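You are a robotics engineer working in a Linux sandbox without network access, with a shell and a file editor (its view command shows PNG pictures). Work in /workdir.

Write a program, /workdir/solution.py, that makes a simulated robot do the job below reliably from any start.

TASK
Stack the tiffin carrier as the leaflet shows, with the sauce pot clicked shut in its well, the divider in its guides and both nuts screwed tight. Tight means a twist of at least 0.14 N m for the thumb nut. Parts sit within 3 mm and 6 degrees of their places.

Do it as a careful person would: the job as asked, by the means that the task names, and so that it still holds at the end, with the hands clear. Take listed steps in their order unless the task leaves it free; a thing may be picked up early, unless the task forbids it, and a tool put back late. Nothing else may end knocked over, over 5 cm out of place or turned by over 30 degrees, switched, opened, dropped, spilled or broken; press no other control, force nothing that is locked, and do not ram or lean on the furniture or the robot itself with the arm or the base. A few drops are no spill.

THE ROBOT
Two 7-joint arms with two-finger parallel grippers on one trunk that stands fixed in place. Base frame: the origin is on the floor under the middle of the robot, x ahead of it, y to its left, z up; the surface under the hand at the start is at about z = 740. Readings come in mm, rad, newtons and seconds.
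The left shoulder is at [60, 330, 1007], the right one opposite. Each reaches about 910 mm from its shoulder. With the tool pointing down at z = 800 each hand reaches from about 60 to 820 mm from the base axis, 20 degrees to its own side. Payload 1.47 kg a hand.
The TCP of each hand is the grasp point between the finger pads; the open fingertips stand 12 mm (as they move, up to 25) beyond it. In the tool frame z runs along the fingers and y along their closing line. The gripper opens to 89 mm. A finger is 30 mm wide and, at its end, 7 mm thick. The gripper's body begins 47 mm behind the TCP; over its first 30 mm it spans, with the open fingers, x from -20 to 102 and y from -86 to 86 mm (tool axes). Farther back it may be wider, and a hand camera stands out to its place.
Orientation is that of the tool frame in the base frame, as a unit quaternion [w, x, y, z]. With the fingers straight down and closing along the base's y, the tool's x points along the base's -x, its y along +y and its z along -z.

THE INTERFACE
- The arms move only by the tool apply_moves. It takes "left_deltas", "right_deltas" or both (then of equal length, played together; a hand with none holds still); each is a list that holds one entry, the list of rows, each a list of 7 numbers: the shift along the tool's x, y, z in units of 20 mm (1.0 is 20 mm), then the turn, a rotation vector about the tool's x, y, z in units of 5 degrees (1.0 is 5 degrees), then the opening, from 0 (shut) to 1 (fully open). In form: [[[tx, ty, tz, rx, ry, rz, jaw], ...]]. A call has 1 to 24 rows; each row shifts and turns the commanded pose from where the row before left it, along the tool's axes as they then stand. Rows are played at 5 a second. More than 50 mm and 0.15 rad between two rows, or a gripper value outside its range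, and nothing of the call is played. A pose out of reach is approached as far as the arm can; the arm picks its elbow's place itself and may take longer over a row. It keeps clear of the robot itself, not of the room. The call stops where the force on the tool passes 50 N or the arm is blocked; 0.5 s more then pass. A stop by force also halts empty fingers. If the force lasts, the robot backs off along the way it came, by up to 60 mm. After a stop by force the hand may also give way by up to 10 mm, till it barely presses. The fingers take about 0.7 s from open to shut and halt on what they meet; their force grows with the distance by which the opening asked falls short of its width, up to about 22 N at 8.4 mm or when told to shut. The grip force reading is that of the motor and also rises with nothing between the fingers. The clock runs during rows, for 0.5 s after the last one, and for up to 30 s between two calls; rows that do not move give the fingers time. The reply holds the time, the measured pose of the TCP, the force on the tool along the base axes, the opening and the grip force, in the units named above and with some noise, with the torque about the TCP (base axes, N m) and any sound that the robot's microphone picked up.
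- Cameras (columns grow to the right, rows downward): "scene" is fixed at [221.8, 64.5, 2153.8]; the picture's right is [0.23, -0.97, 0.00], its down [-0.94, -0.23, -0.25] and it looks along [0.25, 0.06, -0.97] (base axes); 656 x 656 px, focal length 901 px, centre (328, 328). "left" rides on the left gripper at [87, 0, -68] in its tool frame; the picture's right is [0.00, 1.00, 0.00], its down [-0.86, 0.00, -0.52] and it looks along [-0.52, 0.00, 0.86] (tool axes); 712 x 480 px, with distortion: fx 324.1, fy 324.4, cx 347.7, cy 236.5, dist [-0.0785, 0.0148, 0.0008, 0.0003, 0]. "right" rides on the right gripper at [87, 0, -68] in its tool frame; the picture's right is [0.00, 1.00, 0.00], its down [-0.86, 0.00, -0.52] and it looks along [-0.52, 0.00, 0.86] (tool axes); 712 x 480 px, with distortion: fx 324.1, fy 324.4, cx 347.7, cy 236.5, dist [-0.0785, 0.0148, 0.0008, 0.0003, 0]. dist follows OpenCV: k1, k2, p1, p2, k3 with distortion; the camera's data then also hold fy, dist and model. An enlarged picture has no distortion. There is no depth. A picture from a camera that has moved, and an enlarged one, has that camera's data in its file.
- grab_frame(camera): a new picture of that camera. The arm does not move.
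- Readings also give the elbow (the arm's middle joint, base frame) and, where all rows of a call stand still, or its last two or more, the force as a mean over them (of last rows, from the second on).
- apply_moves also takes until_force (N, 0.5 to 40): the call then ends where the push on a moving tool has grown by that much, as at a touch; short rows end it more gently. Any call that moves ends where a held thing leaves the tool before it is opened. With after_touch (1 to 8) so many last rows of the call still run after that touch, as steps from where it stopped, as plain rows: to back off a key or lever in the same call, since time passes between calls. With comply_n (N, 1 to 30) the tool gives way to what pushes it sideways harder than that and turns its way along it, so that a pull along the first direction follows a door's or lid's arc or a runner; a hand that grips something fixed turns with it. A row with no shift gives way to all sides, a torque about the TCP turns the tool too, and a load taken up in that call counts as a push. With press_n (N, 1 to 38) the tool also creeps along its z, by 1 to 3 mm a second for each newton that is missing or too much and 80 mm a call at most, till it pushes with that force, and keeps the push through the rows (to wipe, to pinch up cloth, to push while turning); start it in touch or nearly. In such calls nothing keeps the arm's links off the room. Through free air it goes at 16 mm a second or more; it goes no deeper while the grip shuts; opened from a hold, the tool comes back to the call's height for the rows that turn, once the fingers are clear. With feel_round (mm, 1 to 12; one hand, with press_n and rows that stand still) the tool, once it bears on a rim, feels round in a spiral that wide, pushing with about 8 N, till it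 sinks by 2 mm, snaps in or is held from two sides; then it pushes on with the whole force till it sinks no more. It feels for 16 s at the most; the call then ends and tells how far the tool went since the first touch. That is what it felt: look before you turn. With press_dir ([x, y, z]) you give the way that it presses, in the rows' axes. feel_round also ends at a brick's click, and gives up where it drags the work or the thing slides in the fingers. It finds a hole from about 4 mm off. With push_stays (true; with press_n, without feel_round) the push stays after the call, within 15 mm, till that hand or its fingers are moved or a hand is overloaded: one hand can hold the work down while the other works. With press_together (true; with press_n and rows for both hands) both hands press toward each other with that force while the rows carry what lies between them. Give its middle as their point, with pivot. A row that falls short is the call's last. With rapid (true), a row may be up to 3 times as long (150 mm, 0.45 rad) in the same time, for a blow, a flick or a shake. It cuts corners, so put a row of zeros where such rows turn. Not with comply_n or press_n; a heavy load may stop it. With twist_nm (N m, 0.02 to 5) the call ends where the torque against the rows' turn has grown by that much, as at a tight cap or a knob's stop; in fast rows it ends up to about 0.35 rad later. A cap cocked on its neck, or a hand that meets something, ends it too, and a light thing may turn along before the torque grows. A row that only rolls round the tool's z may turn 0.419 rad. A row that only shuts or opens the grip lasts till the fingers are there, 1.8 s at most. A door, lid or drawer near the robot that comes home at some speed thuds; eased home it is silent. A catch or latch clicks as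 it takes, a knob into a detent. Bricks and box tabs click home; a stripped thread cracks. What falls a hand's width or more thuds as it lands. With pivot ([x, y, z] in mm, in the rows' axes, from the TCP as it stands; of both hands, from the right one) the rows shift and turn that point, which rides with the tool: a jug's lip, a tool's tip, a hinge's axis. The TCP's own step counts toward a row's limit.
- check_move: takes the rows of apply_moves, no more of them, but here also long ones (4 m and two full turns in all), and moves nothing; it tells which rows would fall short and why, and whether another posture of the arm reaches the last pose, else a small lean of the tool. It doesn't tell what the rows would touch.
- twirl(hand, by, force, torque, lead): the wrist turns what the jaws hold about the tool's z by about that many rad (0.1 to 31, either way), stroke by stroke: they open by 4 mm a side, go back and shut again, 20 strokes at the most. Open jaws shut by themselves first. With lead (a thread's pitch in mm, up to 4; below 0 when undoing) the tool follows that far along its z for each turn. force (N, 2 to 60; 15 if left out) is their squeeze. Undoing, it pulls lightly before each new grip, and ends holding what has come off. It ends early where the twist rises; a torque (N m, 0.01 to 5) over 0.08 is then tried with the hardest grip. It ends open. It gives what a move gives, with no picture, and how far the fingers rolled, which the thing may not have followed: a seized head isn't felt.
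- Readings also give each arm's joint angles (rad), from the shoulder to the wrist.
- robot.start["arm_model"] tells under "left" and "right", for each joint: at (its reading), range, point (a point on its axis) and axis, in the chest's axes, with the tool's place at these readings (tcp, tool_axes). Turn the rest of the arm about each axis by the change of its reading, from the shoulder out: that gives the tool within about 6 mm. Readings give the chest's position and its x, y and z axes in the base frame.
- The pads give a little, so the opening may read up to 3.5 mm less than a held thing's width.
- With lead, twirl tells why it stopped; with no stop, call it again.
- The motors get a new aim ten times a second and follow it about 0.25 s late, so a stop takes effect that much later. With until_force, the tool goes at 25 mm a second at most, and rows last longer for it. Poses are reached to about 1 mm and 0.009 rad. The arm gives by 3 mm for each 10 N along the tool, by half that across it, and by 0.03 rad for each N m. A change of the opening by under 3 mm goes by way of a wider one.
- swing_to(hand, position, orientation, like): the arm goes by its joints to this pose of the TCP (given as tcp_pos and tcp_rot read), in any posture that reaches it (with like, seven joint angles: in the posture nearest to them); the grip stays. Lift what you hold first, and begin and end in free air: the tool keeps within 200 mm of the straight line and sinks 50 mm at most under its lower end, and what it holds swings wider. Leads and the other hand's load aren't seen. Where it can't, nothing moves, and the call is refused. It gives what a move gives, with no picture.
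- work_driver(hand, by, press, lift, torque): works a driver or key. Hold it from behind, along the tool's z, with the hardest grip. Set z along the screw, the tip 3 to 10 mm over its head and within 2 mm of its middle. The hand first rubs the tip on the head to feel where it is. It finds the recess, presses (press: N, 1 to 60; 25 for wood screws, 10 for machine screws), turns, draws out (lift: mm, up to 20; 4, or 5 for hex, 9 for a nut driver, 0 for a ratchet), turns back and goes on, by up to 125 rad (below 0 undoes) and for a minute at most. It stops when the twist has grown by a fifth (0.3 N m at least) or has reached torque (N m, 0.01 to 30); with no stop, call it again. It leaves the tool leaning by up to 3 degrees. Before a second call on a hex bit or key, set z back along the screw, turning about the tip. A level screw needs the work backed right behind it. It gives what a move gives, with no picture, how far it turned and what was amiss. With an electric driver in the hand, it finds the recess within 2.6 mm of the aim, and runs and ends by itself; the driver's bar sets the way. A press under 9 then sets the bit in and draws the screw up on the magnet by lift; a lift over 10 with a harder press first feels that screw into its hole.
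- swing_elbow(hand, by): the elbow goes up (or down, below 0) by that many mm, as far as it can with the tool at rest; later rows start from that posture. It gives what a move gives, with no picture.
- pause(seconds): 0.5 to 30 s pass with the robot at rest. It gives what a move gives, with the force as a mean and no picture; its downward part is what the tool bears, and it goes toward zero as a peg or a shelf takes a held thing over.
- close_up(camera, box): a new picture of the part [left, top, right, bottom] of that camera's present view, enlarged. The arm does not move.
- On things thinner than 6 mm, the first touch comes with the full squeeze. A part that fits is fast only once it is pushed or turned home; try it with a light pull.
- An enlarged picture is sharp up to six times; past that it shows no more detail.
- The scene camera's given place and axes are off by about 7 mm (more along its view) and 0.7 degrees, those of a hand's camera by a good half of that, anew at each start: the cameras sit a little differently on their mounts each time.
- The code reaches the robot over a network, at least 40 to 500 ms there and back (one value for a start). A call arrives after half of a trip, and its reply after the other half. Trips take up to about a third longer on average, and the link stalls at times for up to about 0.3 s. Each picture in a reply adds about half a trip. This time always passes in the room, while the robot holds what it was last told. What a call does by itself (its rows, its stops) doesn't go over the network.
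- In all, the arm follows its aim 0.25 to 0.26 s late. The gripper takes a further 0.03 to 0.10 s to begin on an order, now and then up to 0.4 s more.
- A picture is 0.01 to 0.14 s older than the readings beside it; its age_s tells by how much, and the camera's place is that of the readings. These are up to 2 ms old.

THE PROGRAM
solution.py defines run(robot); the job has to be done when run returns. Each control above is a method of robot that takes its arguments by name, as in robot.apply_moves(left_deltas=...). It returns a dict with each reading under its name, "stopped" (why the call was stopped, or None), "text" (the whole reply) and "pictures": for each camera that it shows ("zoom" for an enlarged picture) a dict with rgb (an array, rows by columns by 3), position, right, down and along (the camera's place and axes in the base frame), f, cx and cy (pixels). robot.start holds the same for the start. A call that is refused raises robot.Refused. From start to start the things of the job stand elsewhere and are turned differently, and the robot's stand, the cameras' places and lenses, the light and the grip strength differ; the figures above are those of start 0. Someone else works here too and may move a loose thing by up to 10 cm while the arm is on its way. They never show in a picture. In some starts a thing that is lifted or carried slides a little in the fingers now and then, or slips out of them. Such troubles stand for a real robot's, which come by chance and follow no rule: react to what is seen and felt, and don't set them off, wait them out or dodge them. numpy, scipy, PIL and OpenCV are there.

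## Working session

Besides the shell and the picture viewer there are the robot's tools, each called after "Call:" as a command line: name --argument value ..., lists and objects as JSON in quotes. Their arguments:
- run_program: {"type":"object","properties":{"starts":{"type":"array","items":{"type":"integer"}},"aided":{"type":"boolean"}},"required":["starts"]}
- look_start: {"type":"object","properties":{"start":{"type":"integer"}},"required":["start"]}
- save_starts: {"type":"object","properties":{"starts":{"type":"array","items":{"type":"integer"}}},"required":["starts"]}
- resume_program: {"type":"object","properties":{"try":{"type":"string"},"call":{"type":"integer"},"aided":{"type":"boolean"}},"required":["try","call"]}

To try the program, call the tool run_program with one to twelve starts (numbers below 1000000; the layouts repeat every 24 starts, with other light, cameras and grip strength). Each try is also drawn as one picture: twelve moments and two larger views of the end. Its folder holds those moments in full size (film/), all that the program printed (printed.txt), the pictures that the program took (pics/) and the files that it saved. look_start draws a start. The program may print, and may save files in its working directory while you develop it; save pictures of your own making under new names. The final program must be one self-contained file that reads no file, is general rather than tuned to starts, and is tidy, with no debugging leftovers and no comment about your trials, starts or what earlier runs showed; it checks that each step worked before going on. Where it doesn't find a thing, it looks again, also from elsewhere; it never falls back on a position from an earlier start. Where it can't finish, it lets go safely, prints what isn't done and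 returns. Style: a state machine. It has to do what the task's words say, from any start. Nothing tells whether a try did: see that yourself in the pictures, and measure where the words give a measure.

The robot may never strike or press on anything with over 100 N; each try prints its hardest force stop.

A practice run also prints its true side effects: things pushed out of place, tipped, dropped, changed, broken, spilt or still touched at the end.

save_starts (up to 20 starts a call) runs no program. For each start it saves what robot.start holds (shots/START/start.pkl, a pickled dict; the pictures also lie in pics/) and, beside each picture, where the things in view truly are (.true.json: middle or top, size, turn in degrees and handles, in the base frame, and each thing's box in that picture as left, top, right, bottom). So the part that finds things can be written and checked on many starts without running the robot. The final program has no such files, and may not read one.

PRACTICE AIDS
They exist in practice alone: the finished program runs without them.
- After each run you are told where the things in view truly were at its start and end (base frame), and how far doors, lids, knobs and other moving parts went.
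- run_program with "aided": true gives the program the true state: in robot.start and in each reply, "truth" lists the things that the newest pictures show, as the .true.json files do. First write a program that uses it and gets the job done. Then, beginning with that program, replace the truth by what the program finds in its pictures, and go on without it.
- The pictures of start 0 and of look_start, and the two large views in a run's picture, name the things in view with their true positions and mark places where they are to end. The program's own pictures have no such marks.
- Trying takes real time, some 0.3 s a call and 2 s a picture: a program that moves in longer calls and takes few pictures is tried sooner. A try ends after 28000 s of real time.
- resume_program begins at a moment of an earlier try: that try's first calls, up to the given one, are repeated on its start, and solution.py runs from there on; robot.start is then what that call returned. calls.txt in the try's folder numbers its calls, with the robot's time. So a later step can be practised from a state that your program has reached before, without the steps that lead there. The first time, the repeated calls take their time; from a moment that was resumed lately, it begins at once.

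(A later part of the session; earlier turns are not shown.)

```bash
cd /workdir && cat src/d_room.py src/f_plan.py
```

```text
# ---------------------------------------------------------------------------------------- room

LOOSE_TOP = 48.0
LEAFLET_LEAN = 0.5


def hand_balls(opening):
    """The gripper, its camera and the wrist as balls (x, y, z, radius) in the tool's frame."""
    half, tip = opening / 2, tip_reach(opening)
    knee_y, knee_z = np.interp(opening, (0, 45, 89), (43, 60, 74)), np.interp(opening, (0, 45, 89), (-44, -50, -66))
    balls = [(0, 0, -68, 22), (-42, 0, -95, 23), (92, 0, -76, 19), (74, 0, -90, 8), (60, 0, -100, 8),
             (46, 0, -110, 8), (0, 0, -175, 46), (0, 0, -215, 46), (0, 0, -250, 46)]
    for side in (-1, 1):
        balls += [(x, side * (half + 4), tip - 4, 4.5) for x in (-11, 0, 11)]
        balls += [(x, side * (half + 6), tip - back, 6.5) for x in (-9, 0, 9) for back in (14, 24, 34)]
        balls += [(0, side * (half + 9), tip - 48, 13), (0, side * knee_y, knee_z, 13),
                  (0, side * (half + 9 + knee_y) / 2, (tip - 48 + knee_z) / 2, 12),
                  (0, side * 30, -68, 22), (0, side * 23, -95, 28), (0, side * 14, -130, 37)]
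    return np.array(balls, float)


def load_balls(kind, hold):
    """A held part as balls in the tool's frame."""
    balls = []
    for x, radius, top in kind.bulk:
        size = min(radius, max(top / 2, 6))
        spots = ring(radius - size, top / 2, 12) if radius > size + 2 else np.array([[0, 0, top / 2]])
        balls += [(*centre, size) for centre in moved(hold, spots + X_AXIS * x)]
    return np.array(balls)


class Room:
    """What a hand must keep clear of: the wall, the leaflet, loose things and the carrier."""
    CELL = 4.0

    def __init__(self):
        self.cells = grid_points(WORK_X, WORK_Y, TABLE_Z, self.CELL)
        self.taken = np.zeros(self.cells.shape[:2], bool)
        self.gap_to_loose = self.gap_to_tall = np.full(self.taken.shape, 1e3)
        self.wall_y = WORK_Y[1]
        self.pillars = np.zeros((0, 4))

    def _table(self, view):
        """Which cells the view shows, and which of them as bare table."""
        rgb = ndimage.uniform_filter(view.sample(view.project(self.cells)), (2, 2, 1))
        seen = view.shows(self.cells)
        return seen, seen & (view.likeness(rgb, 'table') > 0.3)

    def _gaps(self, mask):
        return ndimage.distance_transform_edt(~mask) * self.CELL - self.CELL / 2

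    def find_wall(self, view):
        seen, table = self._table(view)
        ys = self.cells[0, :, 1]
        ends = (seen.sum(0) > 15) & (table.sum(0) < 0.15 * seen.sum(0)) & (ys > view.eye[1])
        if ends.any():
            self.wall_y = ys[ends][0]

    def note(self, views, within=None):
        """Take over what these views show of the table, or only the part (middle, radius) of it."""
        seen, table = (np.any(maps, 0) for maps in zip(*map(self._table, views)))
        if within is not None:
            seen &= np.linalg.norm(self.cells[..., :2] - within[0][:2], axis=-1) < within[1]
        self.taken[seen] = ndimage.binary_opening(~table, np.ones((2, 2)))[seen]
        self.gap_to_loose = self._gaps(self.taken)

    def find_leaflet(self, views):
        """Mark the wide patches at the back of the table as tall."""
        table = np.any([self._table(view)[1] for view in views], 0)
        back = ~ndimage.binary_opening(table, np.ones((4, 4))) & (self.cells[..., 0] > 800)
        tall = ndimage.binary_opening(np.pad(back, ((0, 30), (0, 0)), 'edge'), np.ones((30, 36)))[:-30]
        self.gap_to_tall = self._gaps(tall & (self.cells[..., 1] < self.wall_y - 30))

    def is_open_table(self, point):
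        """Whether a loose part could stand here."""
        x, y = point[:2]
        return (self._lookup(self.gap_to_tall, x, y) > 0 and y < self.wall_y
                and all(np.hypot(x - px, y - py) > radius for px, py, radius, _ in self.pillars))

    def clear(self, kind, place, view):
        """Forget the patch that this part covers in the view, so that the fingers may go there."""
        margin = 24.0 if kind is DIVIDER else 9.0
        for x, radius, top in kind.bulk:
            for z in (0, top / 2, top):
                middle = moved(place, [x, 0, z])
                scale = (view.eye[2] - TABLE_Z) / (view.eye[2] - middle[2])
                shadow = view.eye + scale * (middle - view.eye)
                self.taken &= np.linalg.norm(self.cells - shadow, axis=-1) > scale * radius + margin
        self.gap_to_loose = self._gaps(self.taken)

    def set_carrier(self, frame, stacked):
        """Let the frame and the parts on it, given as (kind, pose), stand in the way."""
        self.pillars = np.array([(*moved(place, [x, 0, 0])[:2], radius, place[2, 3] + top)
                                 for kind, place in [(FRAME, frame), *stacked] for x, radius, top in kind.bulk])

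    def _lookup(self, gaps, x, y):
        rows = np.clip(np.rint((x - WORK_X[0]) / self.CELL).astype(int), 0, gaps.shape[0] - 1)
        columns = np.clip(np.rint((y - WORK_Y[0]) / self.CELL).astype(int), 0, gaps.shape[1] - 1)
        return gaps[rows, columns]

    def free_round(self, points):
        """The width of bare table round each point."""
        x, y = points[..., 0], points[..., 1]
        gaps = [self._lookup(self.gap_to_loose, x, y), self.wall_y - y]
        gaps += [np.hypot(x - px, y - py) - radius for px, py, radius, _ in self.pillars]
        return np.minimum.reduce(gaps)

    def clearance(self, tools, balls, loose=True, lowest_pillar=0.0):
        """The least gap between these balls, at each of the tool's poses, and the room."""
        x, y, z = np.concatenate([moved(tool, balls[:, :3]) for tool in tools]).T
        radii = np.tile(balls[:, 3], len(tools))
        gaps = [self.wall_y - y, self._lookup(self.gap_to_tall, x - LEAFLET_LEAN * (z - TABLE_Z), y)]
        if loose:
            gaps.append(np.maximum(self._lookup(self.gap_to_loose, x, y), z - TABLE_Z - LOOSE_TOP))
        for px, py, radius, top in self.pillars[self.pillars[:, 3] > lowest_pillar]:
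            beside, above = np.hypot(x - px, y - py) - radius, z - top
            gaps.append(np.hypot(np.maximum(beside, 0), np.maximum(above, 0)))
        return float((np.minimum.reduce(gaps) - radii).min())



# ------------------------------------------------------------------------------------ planning

RIGHT_ARM_LIMIT = 80.0


@dataclass
class Pick:
    """A way to take a part: by which arm, with which grip, and where the tool sits on the part.

    `tip` is how the closing fingers tip the part, and `relayed` whether it has to be set down
    nearer and taken anew before it can go onto the carrier.
    """
    arm: Arm
    grip: Grip
    on_part: np.ndarray
    tip: np.ndarray
    relayed: bool = False

    @property
    def opening(self):
        return min(self.grip.width + 2 * self.grip.margin, FULL_OPENING)

    def hover(self, place, back=55.0):
        tool = place @ self.on_part @ pose((0, 0, -back))
        while self.arm.linkage.stretch(tool) > LONGEST_REACH - 6 and back > 0:
            tool = shifted(tool, 3 * unit((self.arm.linkage.shoulder - tool[:3, 3]) * [1, 1, 0]))
            back -= 3
        return tool

    def room_at(self, place):
        """The least gap round the open hand on its way down to the part; -inf if it is out of reach."""
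        tool = place @ self.on_part
        if self.arm.posture(tool) is None:
            return -np.inf
        column = self.arm.column(self.hover(place))
        if self.arm.posture(column[0]) is None or self.arm.posture(column[-1]) is None:
            return -np.inf
        way = [between(tool, column[0], share) for share in (0, 0.25, 0.5, 0.75)] + column
        return self.arm.room.clearance(way, hand_balls(self.opening))


def ease(arm, tool):
    """How comfortable a pose is for the arm: away from full stretch and from its wrist's stop."""
    joints = arm.posture(tool)
    if joints is None:
        return -np.inf
    return -max(0, arm.linkage.stretch(tool) - 600) / 8 - 3 * max(0, abs(joints[6]) - 2.2) - 0.3 * abs(joints[6])


def best_pick(arm, place, grips, lean=0.0, skew=0.0, spare=5.0, failed=()):
    """The roomiest and easiest pick that leans by `lean` along the pads and `skew` across them, or None.

    It leaves `spare` mm round the hand and of the arm's reach, and is unlike the tool poses that `failed`.
    """
    rated = []
    for grip, roll in itertools.product(grips, {skew, -skew}):
        tip = pose((0, 0, 6)) @ pose(rotation=turn(X_AXIS * roll)) @ pose((0, 0, -6))
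        for pick in (Pick(arm, grip, tip @ on_part, tip) for on_part in grip.tools(lean)):
            tool, gap = place @ pick.on_part, pick.room_at(place)
            if (gap > spare and arm.linkage.stretch(tool) < LONGEST_REACH - spare
                    and not any(alike(tool, other, 10, 20 * DEG) for other in failed)):
                rated.append((ease(arm, tool) + min(gap, 15), pick))
    return max(rated, key=lambda entry: entry[0])[1] if rated else None


def picks(left, right, kind, place, failed):
    """The ways to take a part, the plainest first.

    The divider does not stand by itself, so the left hand leans as far as it must to take it.
    """
    if kind is DIVIDER:
        tries = [(left, kind.grips, lean, skew, False) for skew in (0, 2, 4, 6, 9, 12, 16) for lean in (0, 10, 20, 30)]
    else:
        tries = [(left, kind.grips[:1], 0, 0, False)]
        arms = (left, right) if place[1, 3] < RIGHT_ARM_LIMIT else (left,)
        tries += [(arm, kind.grips, lean, 0, True) for lean in range(0, 55, 10) for arm in arms]
    for spare, (arm, grips, lean, skew, relayed) in itertools.product((4.0, 0.0), tries):
        pick = best_pick(arm, place, grips, lean * DEG, skew * DEG, spare, failed)
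        if pick is not None:
            pick.relayed = relayed
            yield pick


def free_place(pick, assembler, kind, place):
    """A spot near `place` where this pick can set the part down and the assembling arm can take it."""
    points = grid_points((380, 720), (-160, 420 if pick.arm is assembler else RIGHT_ARM_LIMIT), TABLE_Z, 20).reshape(-1, 3)
    width = assembler.room.free_round(points) - min(kind.radius, 60)
    span = np.linalg.norm((points - assembler.linkage.shoulder)[:, :2], axis=1)
    merit = np.minimum(width, 45) - np.linalg.norm(points - place[:3, 3], axis=1) / 10
    merit[(width < 10) | (span > 660)] = -np.inf
    for index in np.argsort(-merit)[:min(60, np.isfinite(merit).sum())]:
        for swerve in (0, 25, -25, 50, -50, 90, -90):
            target = level_pose(points[index], yaw_of(place) + swerve * DEG)
            if (assembler.room.free_round(moved(target, kind.outline)).min() > 7 and pick.room_at(target) > 6
                    and best_pick(assembler, target, kind.grips[:1])):
                return target
    return None


def seats(step, base):
    """All poses at which a step's part sits right on the thing at `base`."""
    middle = moved(level_pose(base[:3, 3], yaw_of(base)), [step.x, 0, 0])
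    turns = np.arange(24) * 15 * DEG if step.kind.round else (0, np.pi)
    return [level_pose([*middle[:2], TABLE_Z + step.z], yaw_of(base) + step.yaw + extra) for extra in turns]


def over_posts(seat, load):
    """The tool's pose that holds its load straight over a seat, clear of the posts and the handle."""
    height = HANDLE_Z + HANDLE.height + 10 if load.kind is NUT else POST_TOP + 14
    return raised(seat, TABLE_Z + height - seat[2, 3]) @ inverse(load.hold)


def best_seat(arm, step, base):
    """The seat that leaves the hand most room beside the posts."""
    rated = []
    for seat in seats(step, base):
        tool, top = seat @ inverse(arm.load.hold), over_posts(seat, arm.load)
        comfort = min(ease(arm, tool), ease(arm, top))
        if comfort > -np.inf:
            way = [between(tool, top, share) for share in np.linspace(0, 1, 12)]
            gap = np.inf if step.kind is NUT else arm.room.clearance(
                way, hand_balls(arm.load.width + RELEASE), loose=False, lowest_pillar=TABLE_Z + POST_TOP - 1)
            if gap > 1:
                rated.append((comfort + min(gap, 15), seat))
    if not rated:
        raise Trouble(f'the hand cannot bring the {step.kind.name} to its seat as it holds it')
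    return max(rated, key=lambda entry: entry[0])[1]


def lookouts(arm, top, edges, base):
    """Up to three poses near `top` that together show the model at `base` past the hand's load."""
    options = []
    for back, aside in itertools.product((0, 45, 90, -45), (0, -60, 60, -120, 120, -170, 170)):
        tool = shifted(top, -back * unit(top[:3, 0] * [1, 1, 0]) + aside * top[:3, 1] * [1, 1, 0])
        view = arm.past_load(View(arm.camera.shot, tool @ arm.camera.mount, tool=tool, opening=arm.width))
        shown = view.shows(edge_points(edges, base, view.eye), 12)
        shares = np.array([part.mean() for part in np.array_split(shown, 12)])
        options.append((shares, np.hypot(back, aside) / 2500, tool))
    chosen, covered = [], np.zeros(12)
    while len(chosen) < 3 and covered.mean() < 0.8:
        options.sort(key=lambda option: option[1] - np.maximum(option[0], covered).mean())
        shares, _, tool = next((option for option in options if arm.can_be_at(option[2], 8)), (covered, 0, None))
        if np.maximum(shares, covered).mean() < covered.mean() + 0.1:
            break
        chosen.append(tool)
        covered = np.maximum(shares, covered)
    if not chosen:
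        raise Trouble('the hand finds no place to look at the carrier from')
    return chosen


def likeliest(points):
    """One point for each cluster of sightings, the most often seen first."""
    clusters = []
    for point in points:
        near = [cluster for cluster in clusters if np.linalg.norm(cluster[0] - point) < 30]
        if near:
            near[0].append(point)
        else:
            clusters.append([point])
    return [np.mean(cluster, 0) for cluster in sorted(clusters, key=len, reverse=True)]
```

```bash
cd /workdir && cat src/c_vision.py
```

```text
# -------------------------------------------------------------------------------------- vision

# Colours as (hue, hue tolerance, least and most saturation) in log(R/G), log(B/G) from neutral.
COLOURS = {
    'table': (-53, 22, 0.125, 0.28), 'steel': (0, 360, -1, 0.105), 'cream': (0, 360, -1, 0.125),
    'wood': (-42, 11, 0.36, 0.72), 'orange': (-54, 11, 0.76, 9), 'gold': (-79, 12, 0.55, 9),
    'red': (-10, 15, 0.5, 9), 'pink': (4, 20, 0.27, 0.66), 'green': (-146, 20, 0.27, 9),
    'blue': (134, 22, 0.42, 9), 'navy': (128, 28, 0.16, 0.42),
}
TABLE_TINT = np.array([0.115, -0.155])


def log_tint(rgb):
    logs = np.log(rgb + 4.0)
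    return np.stack([logs[..., 0] - logs[..., 1], logs[..., 2] - logs[..., 1]], -1)


def grid_points(x_range, y_range, z, cell):
    xs, ys = np.arange(*x_range, cell), np.arange(*y_range, cell)
    return np.stack([*np.meshgrid(xs, ys, indexing='ij'), np.full((len(xs), len(ys)), float(z))], -1)


def gripper_boxes(opening):
    """What a hand camera sees of its own gripper, as ranges along the tool's axes."""
    half, tip = opening / 2, tip_reach(opening)
    boxes = [((-22, 22), (-54, 54), (-50, -44))]
    for side in (-1, 1):
        boxes += [((-16, 16), (side * (half - 0.5), side * (half + 14)), (tip - 40, tip + 1)),
                  ((-14, 14), (side * (half / 2), side * (half + 32)), (-46, tip - 37))]
    return boxes


class View:
    """A picture, with the place of its camera and what may hide things in it.

    That is the hand's own gripper, and `screens`: upright cylinders as (x, y, radius, top).
    """

    def __init__(self, shot, camera, neutral=(0.0, 0.0), tool=None, opening=0.0):
        self.rgb = cv2.GaussianBlur(np.asarray(shot['rgb'], np.float32), (0, 0), 0.9)
        self.size = np.array(self.rgb.shape[1::-1])
        self.camera, self.neutral, self.tool, self.screens = camera, np.array(neutral), tool, ()
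        self.focal = np.array([shot['f'], shot.get('fy', shot['f'])])
        self.centre = np.array([shot['cx'], shot['cy']]) - 0.5
        self.dist = np.array(shot['dist'], float) if 'dist' in shot else np.zeros(5)
        self.mask = np.zeros(self.rgb.shape[:2], np.uint8)
        for box in gripper_boxes(opening) if tool is not None else ():
            self.hide(moved(tool, list(itertools.product(*box))))

    @property
    def eye(self):
        return self.camera[:3, 3]

    def depth(self, points):
        return (points - self.eye) @ self.camera[:3, 2]

    def project(self, points):
        local = (points - self.eye) @ self.camera[:3, :3]
        flat = local[..., :2] / np.maximum(local[..., 2:], 1e-3)
        r2 = np.minimum((flat ** 2).sum(-1, keepdims=True), 4.0)
        return self.centre + self.focal * flat * (1 + self.dist[0] * r2 + self.dist[1] * r2 ** 2)

    def inside(self, pixels, margin=0):
        return ((pixels >= margin) & (pixels <= self.size - 1 - margin)).all(-1)

    def hidden(self, pixels):
        """Which pixels show this camera's own fingers or gripper body."""
        columns, rows = np.clip(np.rint(pixels), 0, self.size - 1).astype(int).T
        return self.mask[rows, columns].T > 0

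    def hide(self, points):
        """Count the outline of these points as hidden."""
        corners = np.clip(self.project(points), -3e4, 3e4).astype(np.int32)
        cv2.fillConvexPoly(self.mask, cv2.convexHull(corners), 1)

    def screened(self, points, x, y, radius, top):
        """Which points lie behind the wall of an upright cylinder."""
        start, ray = points[..., :2] - (x, y), self.eye - points
        a, b, c = (ray[..., :2] ** 2).sum(-1), (start * ray[..., :2]).sum(-1), (start ** 2).sum(-1) - radius ** 2
        share = (-b - np.sign(c) * np.sqrt(np.abs(b * b - a * c))) / np.maximum(a, 1e-9)
        return (b * b > a * c) & (share > 0) & (share < 1) & (points[..., 2] + share * ray[..., 2] < top)

    def shows(self, points, margin=2):
        pixels = self.project(points)
        shown = self.inside(pixels, margin) & ~self.hidden(pixels)
        for screen in self.screens:
            shown &= ~self.screened(points, *screen)
        return shown

    def sample(self, pixels):
        grid = pixels.astype(np.float32).reshape(len(pixels), -1, 2)
        colours = cv2.remap(self.rgb, grid, None, cv2.INTER_LINEAR, borderMode=cv2.BORDER_REPLICATE)
        return colours.reshape(pixels.shape[:-1] + (3,))

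    def likeness(self, rgb, colour):
        """How much each of these pixels has the named colour, from 0 to 1."""
        hue, tolerance, least, most = COLOURS[colour]
        tint = log_tint(rgb) - self.neutral
        strength = np.hypot(tint[..., 0], tint[..., 1])
        off = np.abs(wrap(np.arctan2(tint[..., 1], tint[..., 0]) / DEG - hue, 360))
        margins = [(tolerance - off) / 6, (strength - least) / 0.05, (most - strength) / 0.05]
        return np.clip(0.5 + np.minimum.reduce(margins), 0, 1)

    def share(self, points, colour):
        """The share of these points that have the colour; nan if too few of them show."""
        seen = self.shows(points)
        if seen.sum() < max(3, 0.25 * len(points)):
            return np.nan
        return float(self.likeness(self.sample(self.project(points[seen])), colour).mean())


class Plan:
    """A view redrawn as seen from straight above, true to scale at one height."""

    def __init__(self, view, z, cell=1.5):
        self.view, self.z, self.cell = view, z, cell
        rough = grid_points(WORK_X, WORK_Y, z, 20)
        hits = rough[view.inside(view.project(rough))]
        if not len(hits):
            hits = rough[0, :1]
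        self.points = grid_points(*zip(hits.min(0)[:2] - 20, hits.max(0)[:2] + 20), z, cell)
        pixels = view.project(self.points)
        self.seen = view.shows(self.points, 0)
        self.rgb = view.sample(pixels)

    def likeness(self, colour):
        return self.view.likeness(self.rgb, colour).astype(np.float32) * self.seen

    def blobs(self, colour, bridge=0.0):
        """Each patch of the colour that lies wholly in view, as (middle, yaw, length, width, area).

        Gaps of up to `bridge` mm do not part a patch.
        """
        coloured = self.likeness(colour) > 0.5
        joined = ndimage.maximum_filter(coloured, 1 + int(bridge / self.cell))
        labels = ndimage.label(joined, np.ones((3, 3)))[0] * coloured
        rim = ~ndimage.binary_erosion(self.seen)
        for number, box in enumerate(ndimage.find_objects(labels), 1):
            patch = labels[box] == number
            if patch.sum() * self.cell ** 2 < 80 or (patch & rim[box]).sum() * self.cell > 12:
                continue
            middle, (length, width), angle = cv2.minAreaRect(self.points[box][patch][:, :2].astype(np.float32))
            if width > length:
                length, width, angle = width, length, angle + 90
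            yield (np.array([*middle, self.z]), angle * DEG, length + self.cell, width + self.cell,
                   patch.sum() * self.cell ** 2)

    def discs(self, radius):
        """The middles of uncoloured discs of this radius, the clearest first."""
        steps = np.arange(-round((radius + 10) / self.cell), round((radius + 10) / self.cell) + 1)
        distance = np.hypot(*np.meshgrid(steps, steps)) * self.cell
        plain, seen = self.likeness('cream'), self.seen.astype(np.float32)
        shares = []
        for low, high in ((radius - 22, radius - 2), (radius + 2, radius + 9)):
            band = ((distance > low) & (distance < high)).astype(np.float32)
            total, count = (cv2.filter2D(a, -1, band, borderType=cv2.BORDER_CONSTANT) for a in (plain, seen))
            shares.append(np.where(count > 0.7 * band.sum(), total / np.maximum(count, 1), np.nan))
        score = np.nan_to_num(shares[0] - shares[1])
        peaks = (score > 0.45) & (score == ndimage.maximum_filter(score, int(60 / self.cell)))
        return self.points[peaks][np.argsort(-score[peaks])]


def ear_yaw(view, middle):
    """The direction of the two steel ears round this point, and how plainly they show."""
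    patch = np.array([[x, y, 0.0] for x in (-77, -74, -63, 63, 74, 77) for y in (-8, -4, 4, 8)])
    beside = np.array([[x, y, 0.0] for x in (-76, -68, 68, 76) for y in (-18, 18)])
    yaws = np.arange(0, np.pi, 2 * DEG)
    scores = np.array([[view.share(moved(level_pose(middle, yaw), marks), 'cream')
                        for marks in (patch, beside)] for yaw in yaws])
    scores = ndimage.uniform_filter1d(np.nan_to_num(scores[:, 0] - 0.7 * scores[:, 1]), 3, mode='wrap')
    return yaws[scores.argmax()], scores.max()


def tin_colour(view, place, least=0.15):
    """Which tin this is, by the colour of its outside; None if less than that share of it shows."""
    first, last = facing(moved(inverse(place), view.eye), TIN_OUTSIDE)
    wall = moved(place, np.vstack([ring(TIN_OUTSIDE, z, 30, first, last) for z in (10, 20, 30)]))
    shares = np.nan_to_num([view.share(wall, kind.colour) for kind in TINS])
    return TINS[shares.argmax()] if shares.max() > least else None


def neutral_tint(view):
    """The tint that grey things have in this camera, taken from the table's wood."""
    plan = Plan(view, TABLE_Z, 8)
    tints = log_tint(plan.rgb[plan.seen])
    tints = tints[(np.abs(tints - [0.29, -0.29]) < 0.21).all(1)]
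    table = np.median(tints, 0)
    return np.median(tints[np.linalg.norm(tints - table, axis=1) < 0.06], 0) - TABLE_TINT


def spot(view, kind):
    """Rough poses of all parts on the table that may be of this kind."""
    found = []
    if kind is FRAME:
        for middle in Plan(view, TABLE_Z + PLATE_TOP).discs(60):
            yaw, score = ear_yaw(view, middle)
            place = level_pose([*middle[:2], TABLE_Z], yaw)
            if score > 0.25 and tin_colour(view, place) is None:
                found.append(place)
    elif kind in TINS:
        for middle in Plan(view, TABLE_Z + TIN_HEIGHT).discs(TIN_INSIDE):
            yaw, score = ear_yaw(view, middle - Z_AXIS * (TIN_HEIGHT - EAR_TOP))
            place = level_pose([*middle[:2], TABLE_Z], yaw)
            if score > 0.25 and tin_colour(view, place) in (kind, None):
                found.append(place)
    else:
        z, lengths, widths, filled = BLOB_SHAPES[kind]
        blobs = Plan(view, TABLE_Z + z).blobs(kind.colour, bridge=15 if kind is DIVIDER else 0)
        for middle, yaw, length, width, area in blobs:
            place = level_pose([*middle[:2], TABLE_Z + (HOLDER_FLOOR if kind is DIVIDER else 0)], yaw)
            if (lengths[0] < length < lengths[1] and widths[0] < width < widths[1]
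                    and area > filled * length * width and surroundings_fit(view, kind, place)):
                found.append(place)
    return found


# For parts found by their colour: its height, the range of length and width, and the filled share.
BLOB_SHAPES = {
    POT: (12.5, (30, 70), (27, 46), 0.5), STOPPER: (10, (30, 50), (28, 44), 0.6),
    NUT: (12, (20, 42), (19, 33), 0.6), LID: (15, (27, 58), (24, 42), 0.5),
    HANDLE: (35, (50, 80), (10, 38), 0.55), DIVIDER: (18, (75, 150), (1.5, 55), 0.3),
}
HOLDER_FLOOR = 4.0


def surroundings_fit(view, kind, place):
    if kind is LID:
        return view.share(moved(place, ring(42, 6)), 'cream') > 0.6
    if kind is HANDLE:
        bar = [[side * x, y, BAR_TOP] for side in (-1, 1) for x in (50, 55, 60) for y in (-5, 0, 5)]
        return view.share(moved(place, bar), 'cream') > 0.3
    around = moved(place, ring(kind.radius + 12, kind.height / 2))
    return view.share(around, kind.colour) < 0.2 and view.share(around, 'table') > 0.3


def spot_carrier(view, top):
    """Rough poses of the frame under a tin whose underside is at the height `top`."""
    found = []
    for middle in Plan(view, top + TIN_HEIGHT).discs(TIN_INSIDE):
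        yaw, score = ear_yaw(view, middle - Z_AXIS * (TIN_HEIGHT - EAR_TOP))
        if score > 0.25:
            found.append(level_pose([*middle[:2], TABLE_Z], yaw))
    return found


def edge_points(edges, place, eye):
    return moved(place, np.vstack([edge.points for edge in edges(moved(inverse(place), eye))]))


class Trace:
    """The edge strength that a view shows across each edge point of a model at a guessed pose."""
    STEP = 0.5

    def __init__(self, view, edges, place, reach):
        groups = edges(moved(inverse(place), view.eye))
        points = moved(place, np.vstack([g.points for g in groups]))
        along, outward = (np.vstack([getattr(g, key) for g in groups]) @ place[:3, :3].T
                          for key in ('along', 'outward'))
        colours = np.concatenate([[g.colour] * len(g.points) for g in groups])
        pixels = view.project(points)
        normals = unit(view.project(points + 0.05 * along) - pixels) @ np.array([[0, 1], [-1, 0]])
        normals *= np.sign(((view.project(points + 0.05 * outward) - pixels) * normals).sum(1))[:, None]
        keep = view.shows(points, 6)
        self.view, self.points, self.pixels, self.normals = view, points[keep], pixels[keep], normals[keep]
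        self.per_mm = view.focal[0] / np.maximum(view.depth(self.points), 20)
        self.half = int((reach * self.per_mm.max(initial=1) + 4) / self.STEP)
        self.offsets = np.arange(-self.half, self.half + 1) * self.STEP
        self.strength = np.zeros((0, len(self.offsets)))
        if keep.any():
            self.strength = self._strength(colours[keep])

    def _strength(self, colours):
        lines = self.pixels[:, None] + self.offsets[None, :, None] * self.normals[:, None]
        rgb = self.view.sample(lines)
        slope = np.linalg.norm(ndimage.gaussian_filter1d(rgb, 1.5, axis=1, order=1), axis=2) / self.STEP
        strength = slope / (0.02 * rgb.mean(2) + 1.0)
        for colour in set(colours) - {'any'}:
            rows = colours == colour
            like = self.view.likeness(ndimage.uniform_filter1d(rgb[rows], 3, axis=1), colour)
            weight = (0.25 + 0.75 * np.roll(like, 6, 1)) * (1 - 0.6 * np.roll(like, -6, 1))
            strength[rows] *= ndimage.gaussian_filter1d(weight, 4, axis=1)
        self.slope = slope
        return strength * (self.view.inside(lines, 2) & ~self.view.hidden(lines))

    def gain(self, twists, origin):
        """Pixels that each point moves across its edge for a unit of each twist about `origin`."""
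        speeds = twists[:, None, :3] + np.cross(twists[:, None, 3:], self.points - origin)
        shift = self.view.project(self.points + 1e-3 * speeds) - self.pixels
        return (shift * self.normals).sum(-1).T / 1e-3

    def support(self, shifts, slack):
        """How well the edges show if the points move by each column of `shifts`."""
        width = max(1, int(slack * np.median(self.per_mm) / self.STEP))
        soft = self.strength / (self.strength + 1.5)
        soft = ndimage.uniform_filter1d(ndimage.maximum_filter1d(soft, width, axis=1), width, axis=1)
        index = np.clip(np.rint(shifts / self.STEP).astype(int) + self.half, 0, 2 * self.half)
        return np.take_along_axis(soft, index, 1).sum(0)

    def nearest(self, reach):
        """The offset of the likeliest edge near each point, and whether there is one."""
        spread = np.maximum(reach * self.per_mm, 2.0)[:, None]
        peaks = (self.slope >= np.roll(self.slope, 1, 1)) & (self.slope >= np.roll(self.slope, -1, 1))
        score = peaks * np.sqrt(self.strength) * np.exp(-(self.offsets / spread) ** 2)
        best = np.clip(score.argmax(1), 1, 2 * self.half - 1)
        left, middle, right = (np.take_along_axis(self.slope, best[:, None] + k, 1)[:, 0] for k in (-1, 0, 1))
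        fine = np.clip(0.5 * (left - right) / np.minimum(left - 2 * middle + right, -1e-6), -1, 1)
        return self.offsets[best] + fine * self.STEP, score.max(1) > 0.4


def freedom(axes, shift=(0, 0, 0), rotation=(0, 0, 0)):
    """Twists along and about the given axes, each as large as the pose may be off that way."""
    twists = [np.r_[axes[:3, k] * size, 0, 0, 0] for k, size in enumerate(shift) if size]
    return np.array(twists + [np.r_[0, 0, 0, axes[:3, k] * size] for k, size in enumerate(rotation) if size])


def twisted(place, twist, origin):
    spin = turn(twist[3:])
    return pose(origin + twist[:3] + spin @ (place[:3, 3] - origin), spin @ place[:3, :3])


def search(views, edges, place, twists, origin, reach):
    """The pose on a grid over the given twists at which the model's edges show best."""
    steps = np.linspace(-1, 1, 41 if len(twists) < 3 else 21)
    grid = np.array(list(itertools.product(steps, repeat=len(twists))))
    support = -0.5 * (grid ** 2).sum(1)
    for view in views:
        trace = Trace(view, edges, place, 1.8 * reach)
        if len(trace.points):
            support += trace.support(trace.gain(twists, origin) @ grid.T, reach * (steps[1] - steps[0]))
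    return twisted(place, grid[support.argmax()] @ twists, origin)


def edge_rows(trace, reach):
    """Each point's offset from its edge in pixels, and the weight that it deserves."""
    offsets, found = trace.nearest(reach)
    sigma = np.maximum(0.5, 0.3 * reach * trace.per_mm)
    return offsets, found / (sigma * (1 + (offsets / sigma) ** 2 / 4))


def fit(views, edges, guess, loose, fine=None, origin=None):
    """Fit a model to the views: a search over the twists `loose`, then least squares over `fine`.

    Returns the pose and the share of the model's visible edges that the pictures bear out.
    """
    origin = guess[:3, 3] if origin is None else origin
    fine = loose if fine is None else fine
    reach = np.linalg.norm(loose[:, :3], axis=1).max()
    place = search(views, edges, guess, loose, origin, reach)
    place = search(views, edges, place, 0.3 * loose, origin, 0.3 * reach)
    total, agree = np.zeros(len(fine)), []
    for reach in (1.2, 0.8, 0.6, 0.4, 0.4):
        rows, wanted, agree = [np.eye(len(fine))], [-total], []
        for trace in (Trace(view, edges, place, 2 * reach) for view in views):
            if len(trace.points):
                offsets, weights = edge_rows(trace, reach)
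                rows.append(trace.gain(fine, origin) * weights[:, None])
                wanted.append(offsets * weights)
                agree += list((weights > 0) & (np.abs(offsets) < np.maximum(1.2, 0.35 * trace.per_mm)))
        step = np.linalg.lstsq(np.vstack(rows), np.concatenate(wanted), rcond=None)[0]
        total += step
        place = twisted(place, step @ fine, origin)
    return place, np.sum(agree) / max(len(agree), 30)


def on_table(kind, slack=6.0):
    """The ways in which a rough pose of a part that stands level may be off."""
    return freedom(np.eye(3), (slack, slack, 0), (0, 0, 0 if kind.round else slack / kind.radius))


def fit_level(view, kind, guess, slack, edges=None):
    """Fit a part that stands level. The divider's thin ends are found only once its sides have been."""
    place, agreement = fit([view], edges or kind.edges, guess, on_table(kind, slack))
    if kind is DIVIDER:
        return fit([view], kind.edges, place, freedom(place, (2 * slack, 1, 0), (0, 0, 0.02)))
    return place, agreement


def fit_roughly(view, kind, guess, slack):
    """Fit a part that stands level to a view whose camera may be off along its own axis too."""
    place = fit([view], kind.edges, guess, on_table(kind, slack))[0]
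    return fit([view], kind.edges, place, freedom(view.camera, (slack / 3, slack / 3, 1.2 * slack)),
               freedom(np.eye(3), (slack, slack, slack), np.array([0.002, 0.002, 0.01]) * slack))


def adjust_camera(views, edges, places):
    """One adjustment of a camera's mount, and of the pose of the part that it saw.

    `places` are the part's poses as fitted in each view alone. Returns the common pose and the
    share of the edges that agree with it; the views take over the new mount.
    """
    mount = inverse(views[0].tool) @ views[0].camera
    place = level_pose([*np.mean([p[:2, 3] for p in places], 0), TABLE_Z], yaw_of(places[0]))
    of_part = freedom(np.eye(3), (20, 20, 0.3), (0, 0, 0.1))
    traces = [Trace(view, edges, alone, 1.2) for view, alone in zip(views, places)]
    sightings = []
    for trace, alone in zip(traces, places):
        offsets, weights = edge_rows(trace, 0.5)
        sightings.append((moved(inverse(alone), trace.points), trace.pixels + offsets[:, None] * trace.normals,
                          0.15 * weights))
    total = np.zeros(10)
    for _ in range(4):
        rows, wanted, agree = [np.eye(10)], [-total], []
        for view, trace, (points, seen, weights) in zip(views, traces, sightings):
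            trace.points = moved(place, points)
            trace.pixels = view.project(trace.points)
            offsets = ((seen - trace.pixels) * trace.normals).sum(1)
            of_camera = freedom(view.camera, (5, 5, 5), (0.01, 0.01, 0.01))
            gains = [trace.gain(of_part, place[:3, 3]), -trace.gain(of_camera, view.eye)]
            rows.append(np.hstack(gains) * weights[:, None])
            wanted.append(offsets * weights)
            agree += list(np.abs(offsets) < 0.5 * trace.per_mm)
        step = np.linalg.lstsq(np.vstack(rows), np.concatenate(wanted), rcond=None)[0]
        total += step
        place = twisted(place, step[:4] @ of_part, place[:3, 3])
        mount = mount @ pose(5 * step[4:7], turn(0.01 * step[7:]))
        for view in views:
            view.camera = view.tool @ mount
    return place, np.mean(agree)


def calibrate(views, tin):
    """Correct the views' camera from how they show a tin; returns the share of edges that agree."""
    for slack in (15, 4, 2, 1):
        places = [fit_roughly(view, PINK_TIN, tin, slack)[0] for view in views]
        tin, agreement = adjust_camera(views, tin_edges, places)
    return agreement


def clarity(view, edges, place):
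    """How strongly the model's edges show at this pose."""
    trace = Trace(view, edges, place, 1.0)
    near = np.abs(trace.offsets) <= 0.35 * trace.per_mm[:, None]
    return np.log1p(trace.strength * near).max(1).sum() / max(len(near), 30)


def slides(kind, tool, hold, size):
    """The twists by which a part may slide along the pads, out of them, and tip between them.

    A tin turns as its curved wall slides along.
    """
    twists = freedom(tool, (size, 0, size), (0, 0.02 * size, 0))
    if kind in TINS:
        twists[0, 3:] = tool[:3, 2] * size / hold[1, 3]
    return twists


def read_hold(view, kind, guess, slack):
    """A held part's pose in the tool's frame as the picture has it, and how well the edges agree."""
    fine = np.vstack([slides(kind, view.tool, guess, 2), freedom(view.tool, (0.7, 0.3, 0), (0.01, 0, 0.01))])
    pads = moved(view.tool, [0, 0, tip_reach(kind.grips[0].width) - 7])
    place, agreement = fit([view], kind.edges, view.tool @ guess, slides(kind, view.tool, guess, slack), fine, pads)
    return inverse(view.tool) @ place, agreement
```

```bash
cd /workdir && cat dev/harness.py dev/x6.py dev/log.sh; ls dev runs | head -150
```

```text
# ================================================================ development harness
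import re, sys, pickle, time, traceback, os, io
np.set_printoptions(precision=2, suppress=True, linewidth=200)
NAMES={'tiffin frame':FRAME,'green tiffin tin':GREEN_TIN,'yellow tiffin tin':YELLOW_TIN,'pink tiffin tin':PINK_TIN,'divider':DIVIDER,'sauce pot':POT,'sauce pot stopper':STOPPER,'tiffin lid':LID,'tiffin handle':HANDLE,'thumb nut':NUT}
class Spy:
    def __init__(s, robot): s.r=robot; s.start=robot.start; s.Refused=robot.Refused; s.n=0; s.truth=None; s.side='left'; s.pic=0
    def __getattr__(s, name):
        f=getattr(s.r,name)
        def g(**k):
            s.n+=1
            try: r=f(**k)
            except s.r.Refused as e: print(f'  #{s.n} {name} REFUSED',e,{a:b for a,b in k.items() if 'deltas' not in a}); raise
            side=k.get('hand') or k.get('camera') or ('right' if 'right_deltas' in k else 'left' if 'left_deltas' in k else s.side); s.side=side
            if 'truth' in r: s.truth=r['truth']
            if name in('grab_frame','close_up'): print(f'  #{s.n} {name} {k.get("box","")}'); s.pic=s.n; return r
            rows=k.get(side+'_deltas',[[]])[0]; opt={a:b for a,b in k.items() if a not in('hand','position','orientation','like','seconds') and 'deltas' not in a}
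            known=('t:','left_','right_','chest','left joints allow','right joints allow')
            extra=' | '.join(l for l in r['text'].split('\n') if l and not l.startswith(known))
            extra=re.sub(r' \((left|right) hand\)','',extra); extra=re.sub(r'the force on the tool changed by as much as was asked[^|]*','TOUCH ',extra)
            if side+'_tcp_pos' in r:
                print(f'  #{s.n} {r["t"]:.0f}s {name[:5]}{len(rows) or ""} {side[0]} {r[side+"_tcp_pos"]} w{r[side+"_width"]} F{r.get(side+"_mean force",r[side+"_wrist_force"])} M{r[side+"_ft_torque"]} {opt or ""} {extra[:400]}')
            else: print(f'  #{s.n} {name} {r["text"][:400]}')
            return r
        return g
class Saver(pickle.Pickler):
    def persistent_id(s,o):
        if isinstance(o,Spy): return ('robot',0)
        if isinstance(o,State): return ('state',o.name)
        if isinstance(o,Step): return ('step',STEPS.index(o))
        if isinstance(o,(Kind,type)) or callable(o):
            for n,v in globals().items():
                if v is o and (isinstance(o,Kind) or getattr(o,'__module__',None)==Job.__module__): return ('global',n)
class Loader(pickle.Unpickler):
    def persistent_load(s,p):
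        return SPY if p[0]=='robot' else State[p[1]] if p[0]=='state' else STEPS[p[1]] if p[0]=='step' else globals()[p[1]]
_view_init=View.__init__
def _vi(s,shot,*a,**k): _view_init(s,shot,*a,**k); s.shot=shot; s.n=SPY.pic if SPY else 0
View.__init__=_vi; SPY=None; QUIET=[0]
_fit=fit
def true_of(kind,near):
    ts=[t for t in (SPY.truth or []) if NAMES.get(t['name']) is kind] if not isinstance(SPY.truth,dict) else [t for t in SPY.truth['things'] if NAMES.get(t['name']) is kind]
    return min(ts,key=lambda t:np.linalg.norm(np.array(t['centre'][:2])-near[:2])) if ts else None
def fit(views,edges,guess,loose,fine=None,origin=None):
    place,ag=_fit(views,edges,guess,loose,fine,origin)
    if QUIET[0]: return place,ag
    who=sys._getframe(1).f_code.co_name; name=getattr(edges,'__name__','posts').replace('<lambda>','posts')
    d=inverse(guess)@place
    print(f' FIT {who} {name} #{views[-1].n} at {place[:3,3]} yaw {yaw_of(place)/DEG:.1f} tilt {tilt_of(place)/DEG:.1f} moved {place[:3,3]-guess[:3,3]} {rotvec_of(d)/DEG} agree {ag:.2f}')
    if PICTURES:
        for v in views:
            cv2.imwrite(f'f{v.n:04d}_{who}_{name}.jpg',overlay(v,[(edges,place)],v.shot['rgb']))
            keep=dict(shot={k:x for k,x in v.shot.items() if k!='rgb'},camera=v.camera,screens=v.screens,neutral=v.neutral,tool=v.tool,mask=np.packbits(v.mask),guess=guess,place=place,loose=loose,fine=fine,origin=origin,edges=name,who=who,n=v.n)
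            FITS.append(keep)
    return place,ag
FITS=[]; T0=time.time()
_calibrate=calibrate
def calibrate(views,tin):
    m0=inverse(views[0].tool)@views[0].camera; QUIET[0]=1
    try: ag=_calibrate(views,tin)
    finally: QUIET[0]=0
    d=inverse(m0)@inverse(views[0].tool)@views[0].camera
    print(f' CAL {len(views)} views agree {ag:.2f} shift {d[:3,3]} turn {rotvec_of(d)/DEG}'); return ag
_spot=spot
def spot(view,kind,*a,**k):
    f=_spot(view,kind,*a,**k); print(f' SPOT #{view.n} {kind.name}:',' '.join(f'{p[:2,3].round()}' for p in f)); return f
def dump_room(job):
    r=job.room; im=np.full(r.taken.shape+(3,),230,np.uint8); im[r.taken]=(60,60,60); im[r.gap_to_tall<0]=(0,0,200); im[:,r.cells[0,:,1]>=r.wall_y]=(200,100,0)
    cv2.imwrite(f'room{SPY.n:04d}.png',cv2.resize(im[::-1,::-1],None,fx=2,fy=2,interpolation=cv2.INTER_NEAREST))
def _wrap_state(name):
    f=getattr(Job,name)
    def g(job):
        SPY.t0=time.time()
        print(f'== {name} step {len(job.stacked)} call {SPY.n} real {time.time()-T0:.0f}')
        if SAVE:
            with open(f's{SPY.n}.pkl','wb') as o: Saver(o).dump(job)
        if name in('state_pick','state_calibrate'): dump_room(job)
        if name=='state_pick': p=job.pick; print(' PICK',p.arm.side,'lean',round(np.arccos(-p.on_part[2,2])/DEG),'skew',round(tilt_of(p.tip)/DEG),'at',(job.place@p.on_part)[:3,3],'heading',round(yaw_of(job.place@p.on_part)/DEG),'gap',round(p.room_at(job.place),1),'relay',job.spot[:2,3] if p.relayed else None)
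        if STOP and STOP(job): return State.DONE
        try: return f(job)
        except Trouble as e: print('!! TROUBLE',name,e); raise
    setattr(Job,name,g)
for _n in [n for n in vars(Job) if n.startswith('state_')]: _wrap_state(_n)
def fix_job(job):
    r=job.room
    if r.cells[0,0,0]!=WORK_X[0]:
        n=Room(); k=n.taken.shape[0]-r.taken.shape[0]; n.wall_y=r.wall_y; n.pillars=r.pillars
        n.taken[k:]=r.taken; n.gap_to_loose=n._gaps(n.taken); n.gap_to_tall=np.pad(r.gap_to_tall,((k,0),(0,0)),'edge'); r.__dict__.update(n.__dict__)
        job.stacked=[(kd,level_pose([*p[:2,3],TABLE_Z+st.z],yaw_of(p))) for (kd,p),st in zip(job.stacked,STEPS)]
    job.__dict__.setdefault('failed_picks',[])
    job.left.swivels=(30*DEG,50*DEG,70*DEG)
_ho=Job.height_over
def _height_over(s,p):
    h=_ho(s,p); print(f'   height {h:.1f} tilt {tilt_of(s.arm.tool@s.arm.load.hold)/DEG:.1f} ({sys._getframe(1).f_code.co_name})'); return h
Job.height_over=_height_over
_ch=Job.check_hold
def _check_hold(s):
    h=s.arm.load.hold; r=_ch(s); d=s.arm.load.hold@inverse(h)
    if s.arm.load.hold is not h: print('!! slid',s.arm.load.kind.name,s.state.name,d[:3,3].round(1),(rotvec_of(d)/DEG).round(1))
    return r
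Job.check_hold=_check_hold
_tc=tin_colour
def tin_colour(view,place,least=0.15):
    k=_tc(view,place,least)
    if least>0.15: print(f' TIN #{view.n}',k and k.name,[l for l in (0.4,0.5,0.6,0.7,0.8,0.9) if _tc(view,place,l)][-1:])
    return k
_keep=Arm.keep_aim
def keep_aim(s,c):
    d=s.tool[:3,3]-c[:3,3]; TRACK.append((SPY.n,*d))
    if np.linalg.norm(d)>2: print('   miss',d)
    _keep(s,c)
Arm.keep_aim=keep_aim; TRACK=[]
def run(robot):
    global SPY
    real=sys.stdout; sys.stdout=open('out.txt','w',buffering=1); SPY=Spy(robot)
    try:
        if RESUME:
            job=Loader(open(RESUME,'rb')).load(); SPY.n=int(os.path.basename(RESUME)[1:-4])
            for a in(job.left,job.right): a.at_rest=False
            job.left.rest()
            fix_job(job)
        else: job=Job(SPY)
        (EXPERIMENT or Job.run)(job)
    except Exception: traceback.print_exc(file=sys.stdout); print(traceback.format_exc()[-300:],file=real)
    finally:
        pickle.dump(FITS,open('fits.pkl','wb')); pickle.dump(TRACK,open('track.pkl','wb')); sys.stdout=real
        print(''.join(l for l in open('out.txt') if l.startswith(('!!','Not done'))).replace('!! TROUBLE state_','')[-300:])
# practice only: log the posture during the strokes, and measure the nuts' breakaway twist at the end
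_roll=Arm.roll
def roll(a,middle,angle,row,lead=0.0,**o):
    r=_roll(a,middle,angle,row,lead,**o); q=a.reading('joint angles')
    print('   Q',q,'wall',round(a.wall_gap(q)),'roll',round(yaw_of(inverse(middle)@a.tool),2)); return r
Arm.roll=roll
_fin=Job.state_finish
def twist(arm,n=3):
    v=[]
    for _ in range(n): arm.call('pause',seconds=0.5); v.append(arm.reading('ft_torque')[2])
    return np.mean(v)
def finish(job):
    arm=job.arm
    if len(job.stacked)==len(STEPS) and not hasattr(job,'tested'):
        job.tested=1; job.set_frame(job.locate(FRAME,job.carrier_edges)[0]); load=job.released; yaw=yaw_of(job.seat)
        for x in (-POST_X,POST_X):
            job.seat=level_pose(moved(job.frame,[x,0,NUT_Z]),yaw); arm.grip(33); arm.travel(raised(job.seat,35)@inverse(load.hold))
            nut=job.find_nut(0,6); arm.lower(nut@inverse(load.hold),3,4); arm.grip(0); m=arm.aim; out=[]
            for a in np.arange(1,9)*-0.02:
                _roll(arm,m,a,0.03); out.append(f'{yaw_of(inverse(m)@arm.tool):.3f}:{twist(arm):.2f}')
            print('!! UNDO',x,*out); out=[]
            for a in np.arange(-7,12)*0.02:
                _roll(arm,m,a,0.03); out.append(f'{yaw_of(inverse(m)@arm.tool):.3f}:{twist(arm):.2f}')
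            print('!! REDO',x,*out)
            arm.grip(31); arm.glide(arm.aim@pose((0,0,-45)),step=12); job.set_frame(job.locate(FRAME,job.carrier_edges)[0])
    return _fin(job)
Job.state_finish=finish
#!/bin/bash
# log.sh RUN[:START] [FROM [TO]] : compact log
r=${1%%:*}; s=${1#*:}; [ "$s" = "$1" ] && s='*'
f=$(ls -d /workdir/runs/$(printf %03d $r)_start$s | head -1)/out.txt
awk -v a=${2:-0} -v b=${3:-99999} '{ if (match($0,/^  #[0-9]+/)) n=substr($0,4,RLENGTH-3)+0; if (n>=a && n<=b) print }' $f | grep -v -E "grab_frame|close_up" | cut -c1-${W:-230}
dev:
cal0.pkl
col.py
e1.py
e2.py
e3.py
e4.py
e5.py
e6.py
ed.py
fake.py
h1.py
h2.py
harness.py
holds.pkl
holds.py
ld.py
lib0.py
lj.py
log.sh
m2.py
m3.py
m4.py
m5.py
m6.py
m7.py
m8.py
meas.py
o.png
o2.png
ov.py
reach.py
runs.py
sh.py
t1.py
t10.py
t11.py
t12.py
t13.py
t14.py
t15.py
t16.py
t17.py
t18.py
t19.py
t2.py
t20.py
t21.py
t22.py
t23.py
t24.py
t25.py
t3.py
t4.py
t5.py
t6.py
t7.py
t8.py
t9.py
tcal.py
tcal2.py
tdet.py
tik.py
v1.py
v2.py
v3.py
v4.py
wides.py
x1.py
x2.py
x3.py
x4.py
x5.py
x5b.py
x6.py

runs:
003_start0
004_start0
005_start0
006_start0
007_start0
008_start0
009_start0
010_start0
011_start0
011_start1
012_start0
012_start11
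012_start12
012_start15
012_start2
012_start5
013_start12
014_start12
015_start1
015_start10
015_start13
015_start14
015_start16
015_start17
015_start3
015_start4
015_start6
015_start7
015_start8
015_start9
016_start18
016_start19
016_start20
016_start21
016_start22
016_start23
016_start28
016_start33
016_start34
016_start37
016_start40
016_start8
017_start23
018_start19
018_start23
019_start1
019_start23
```

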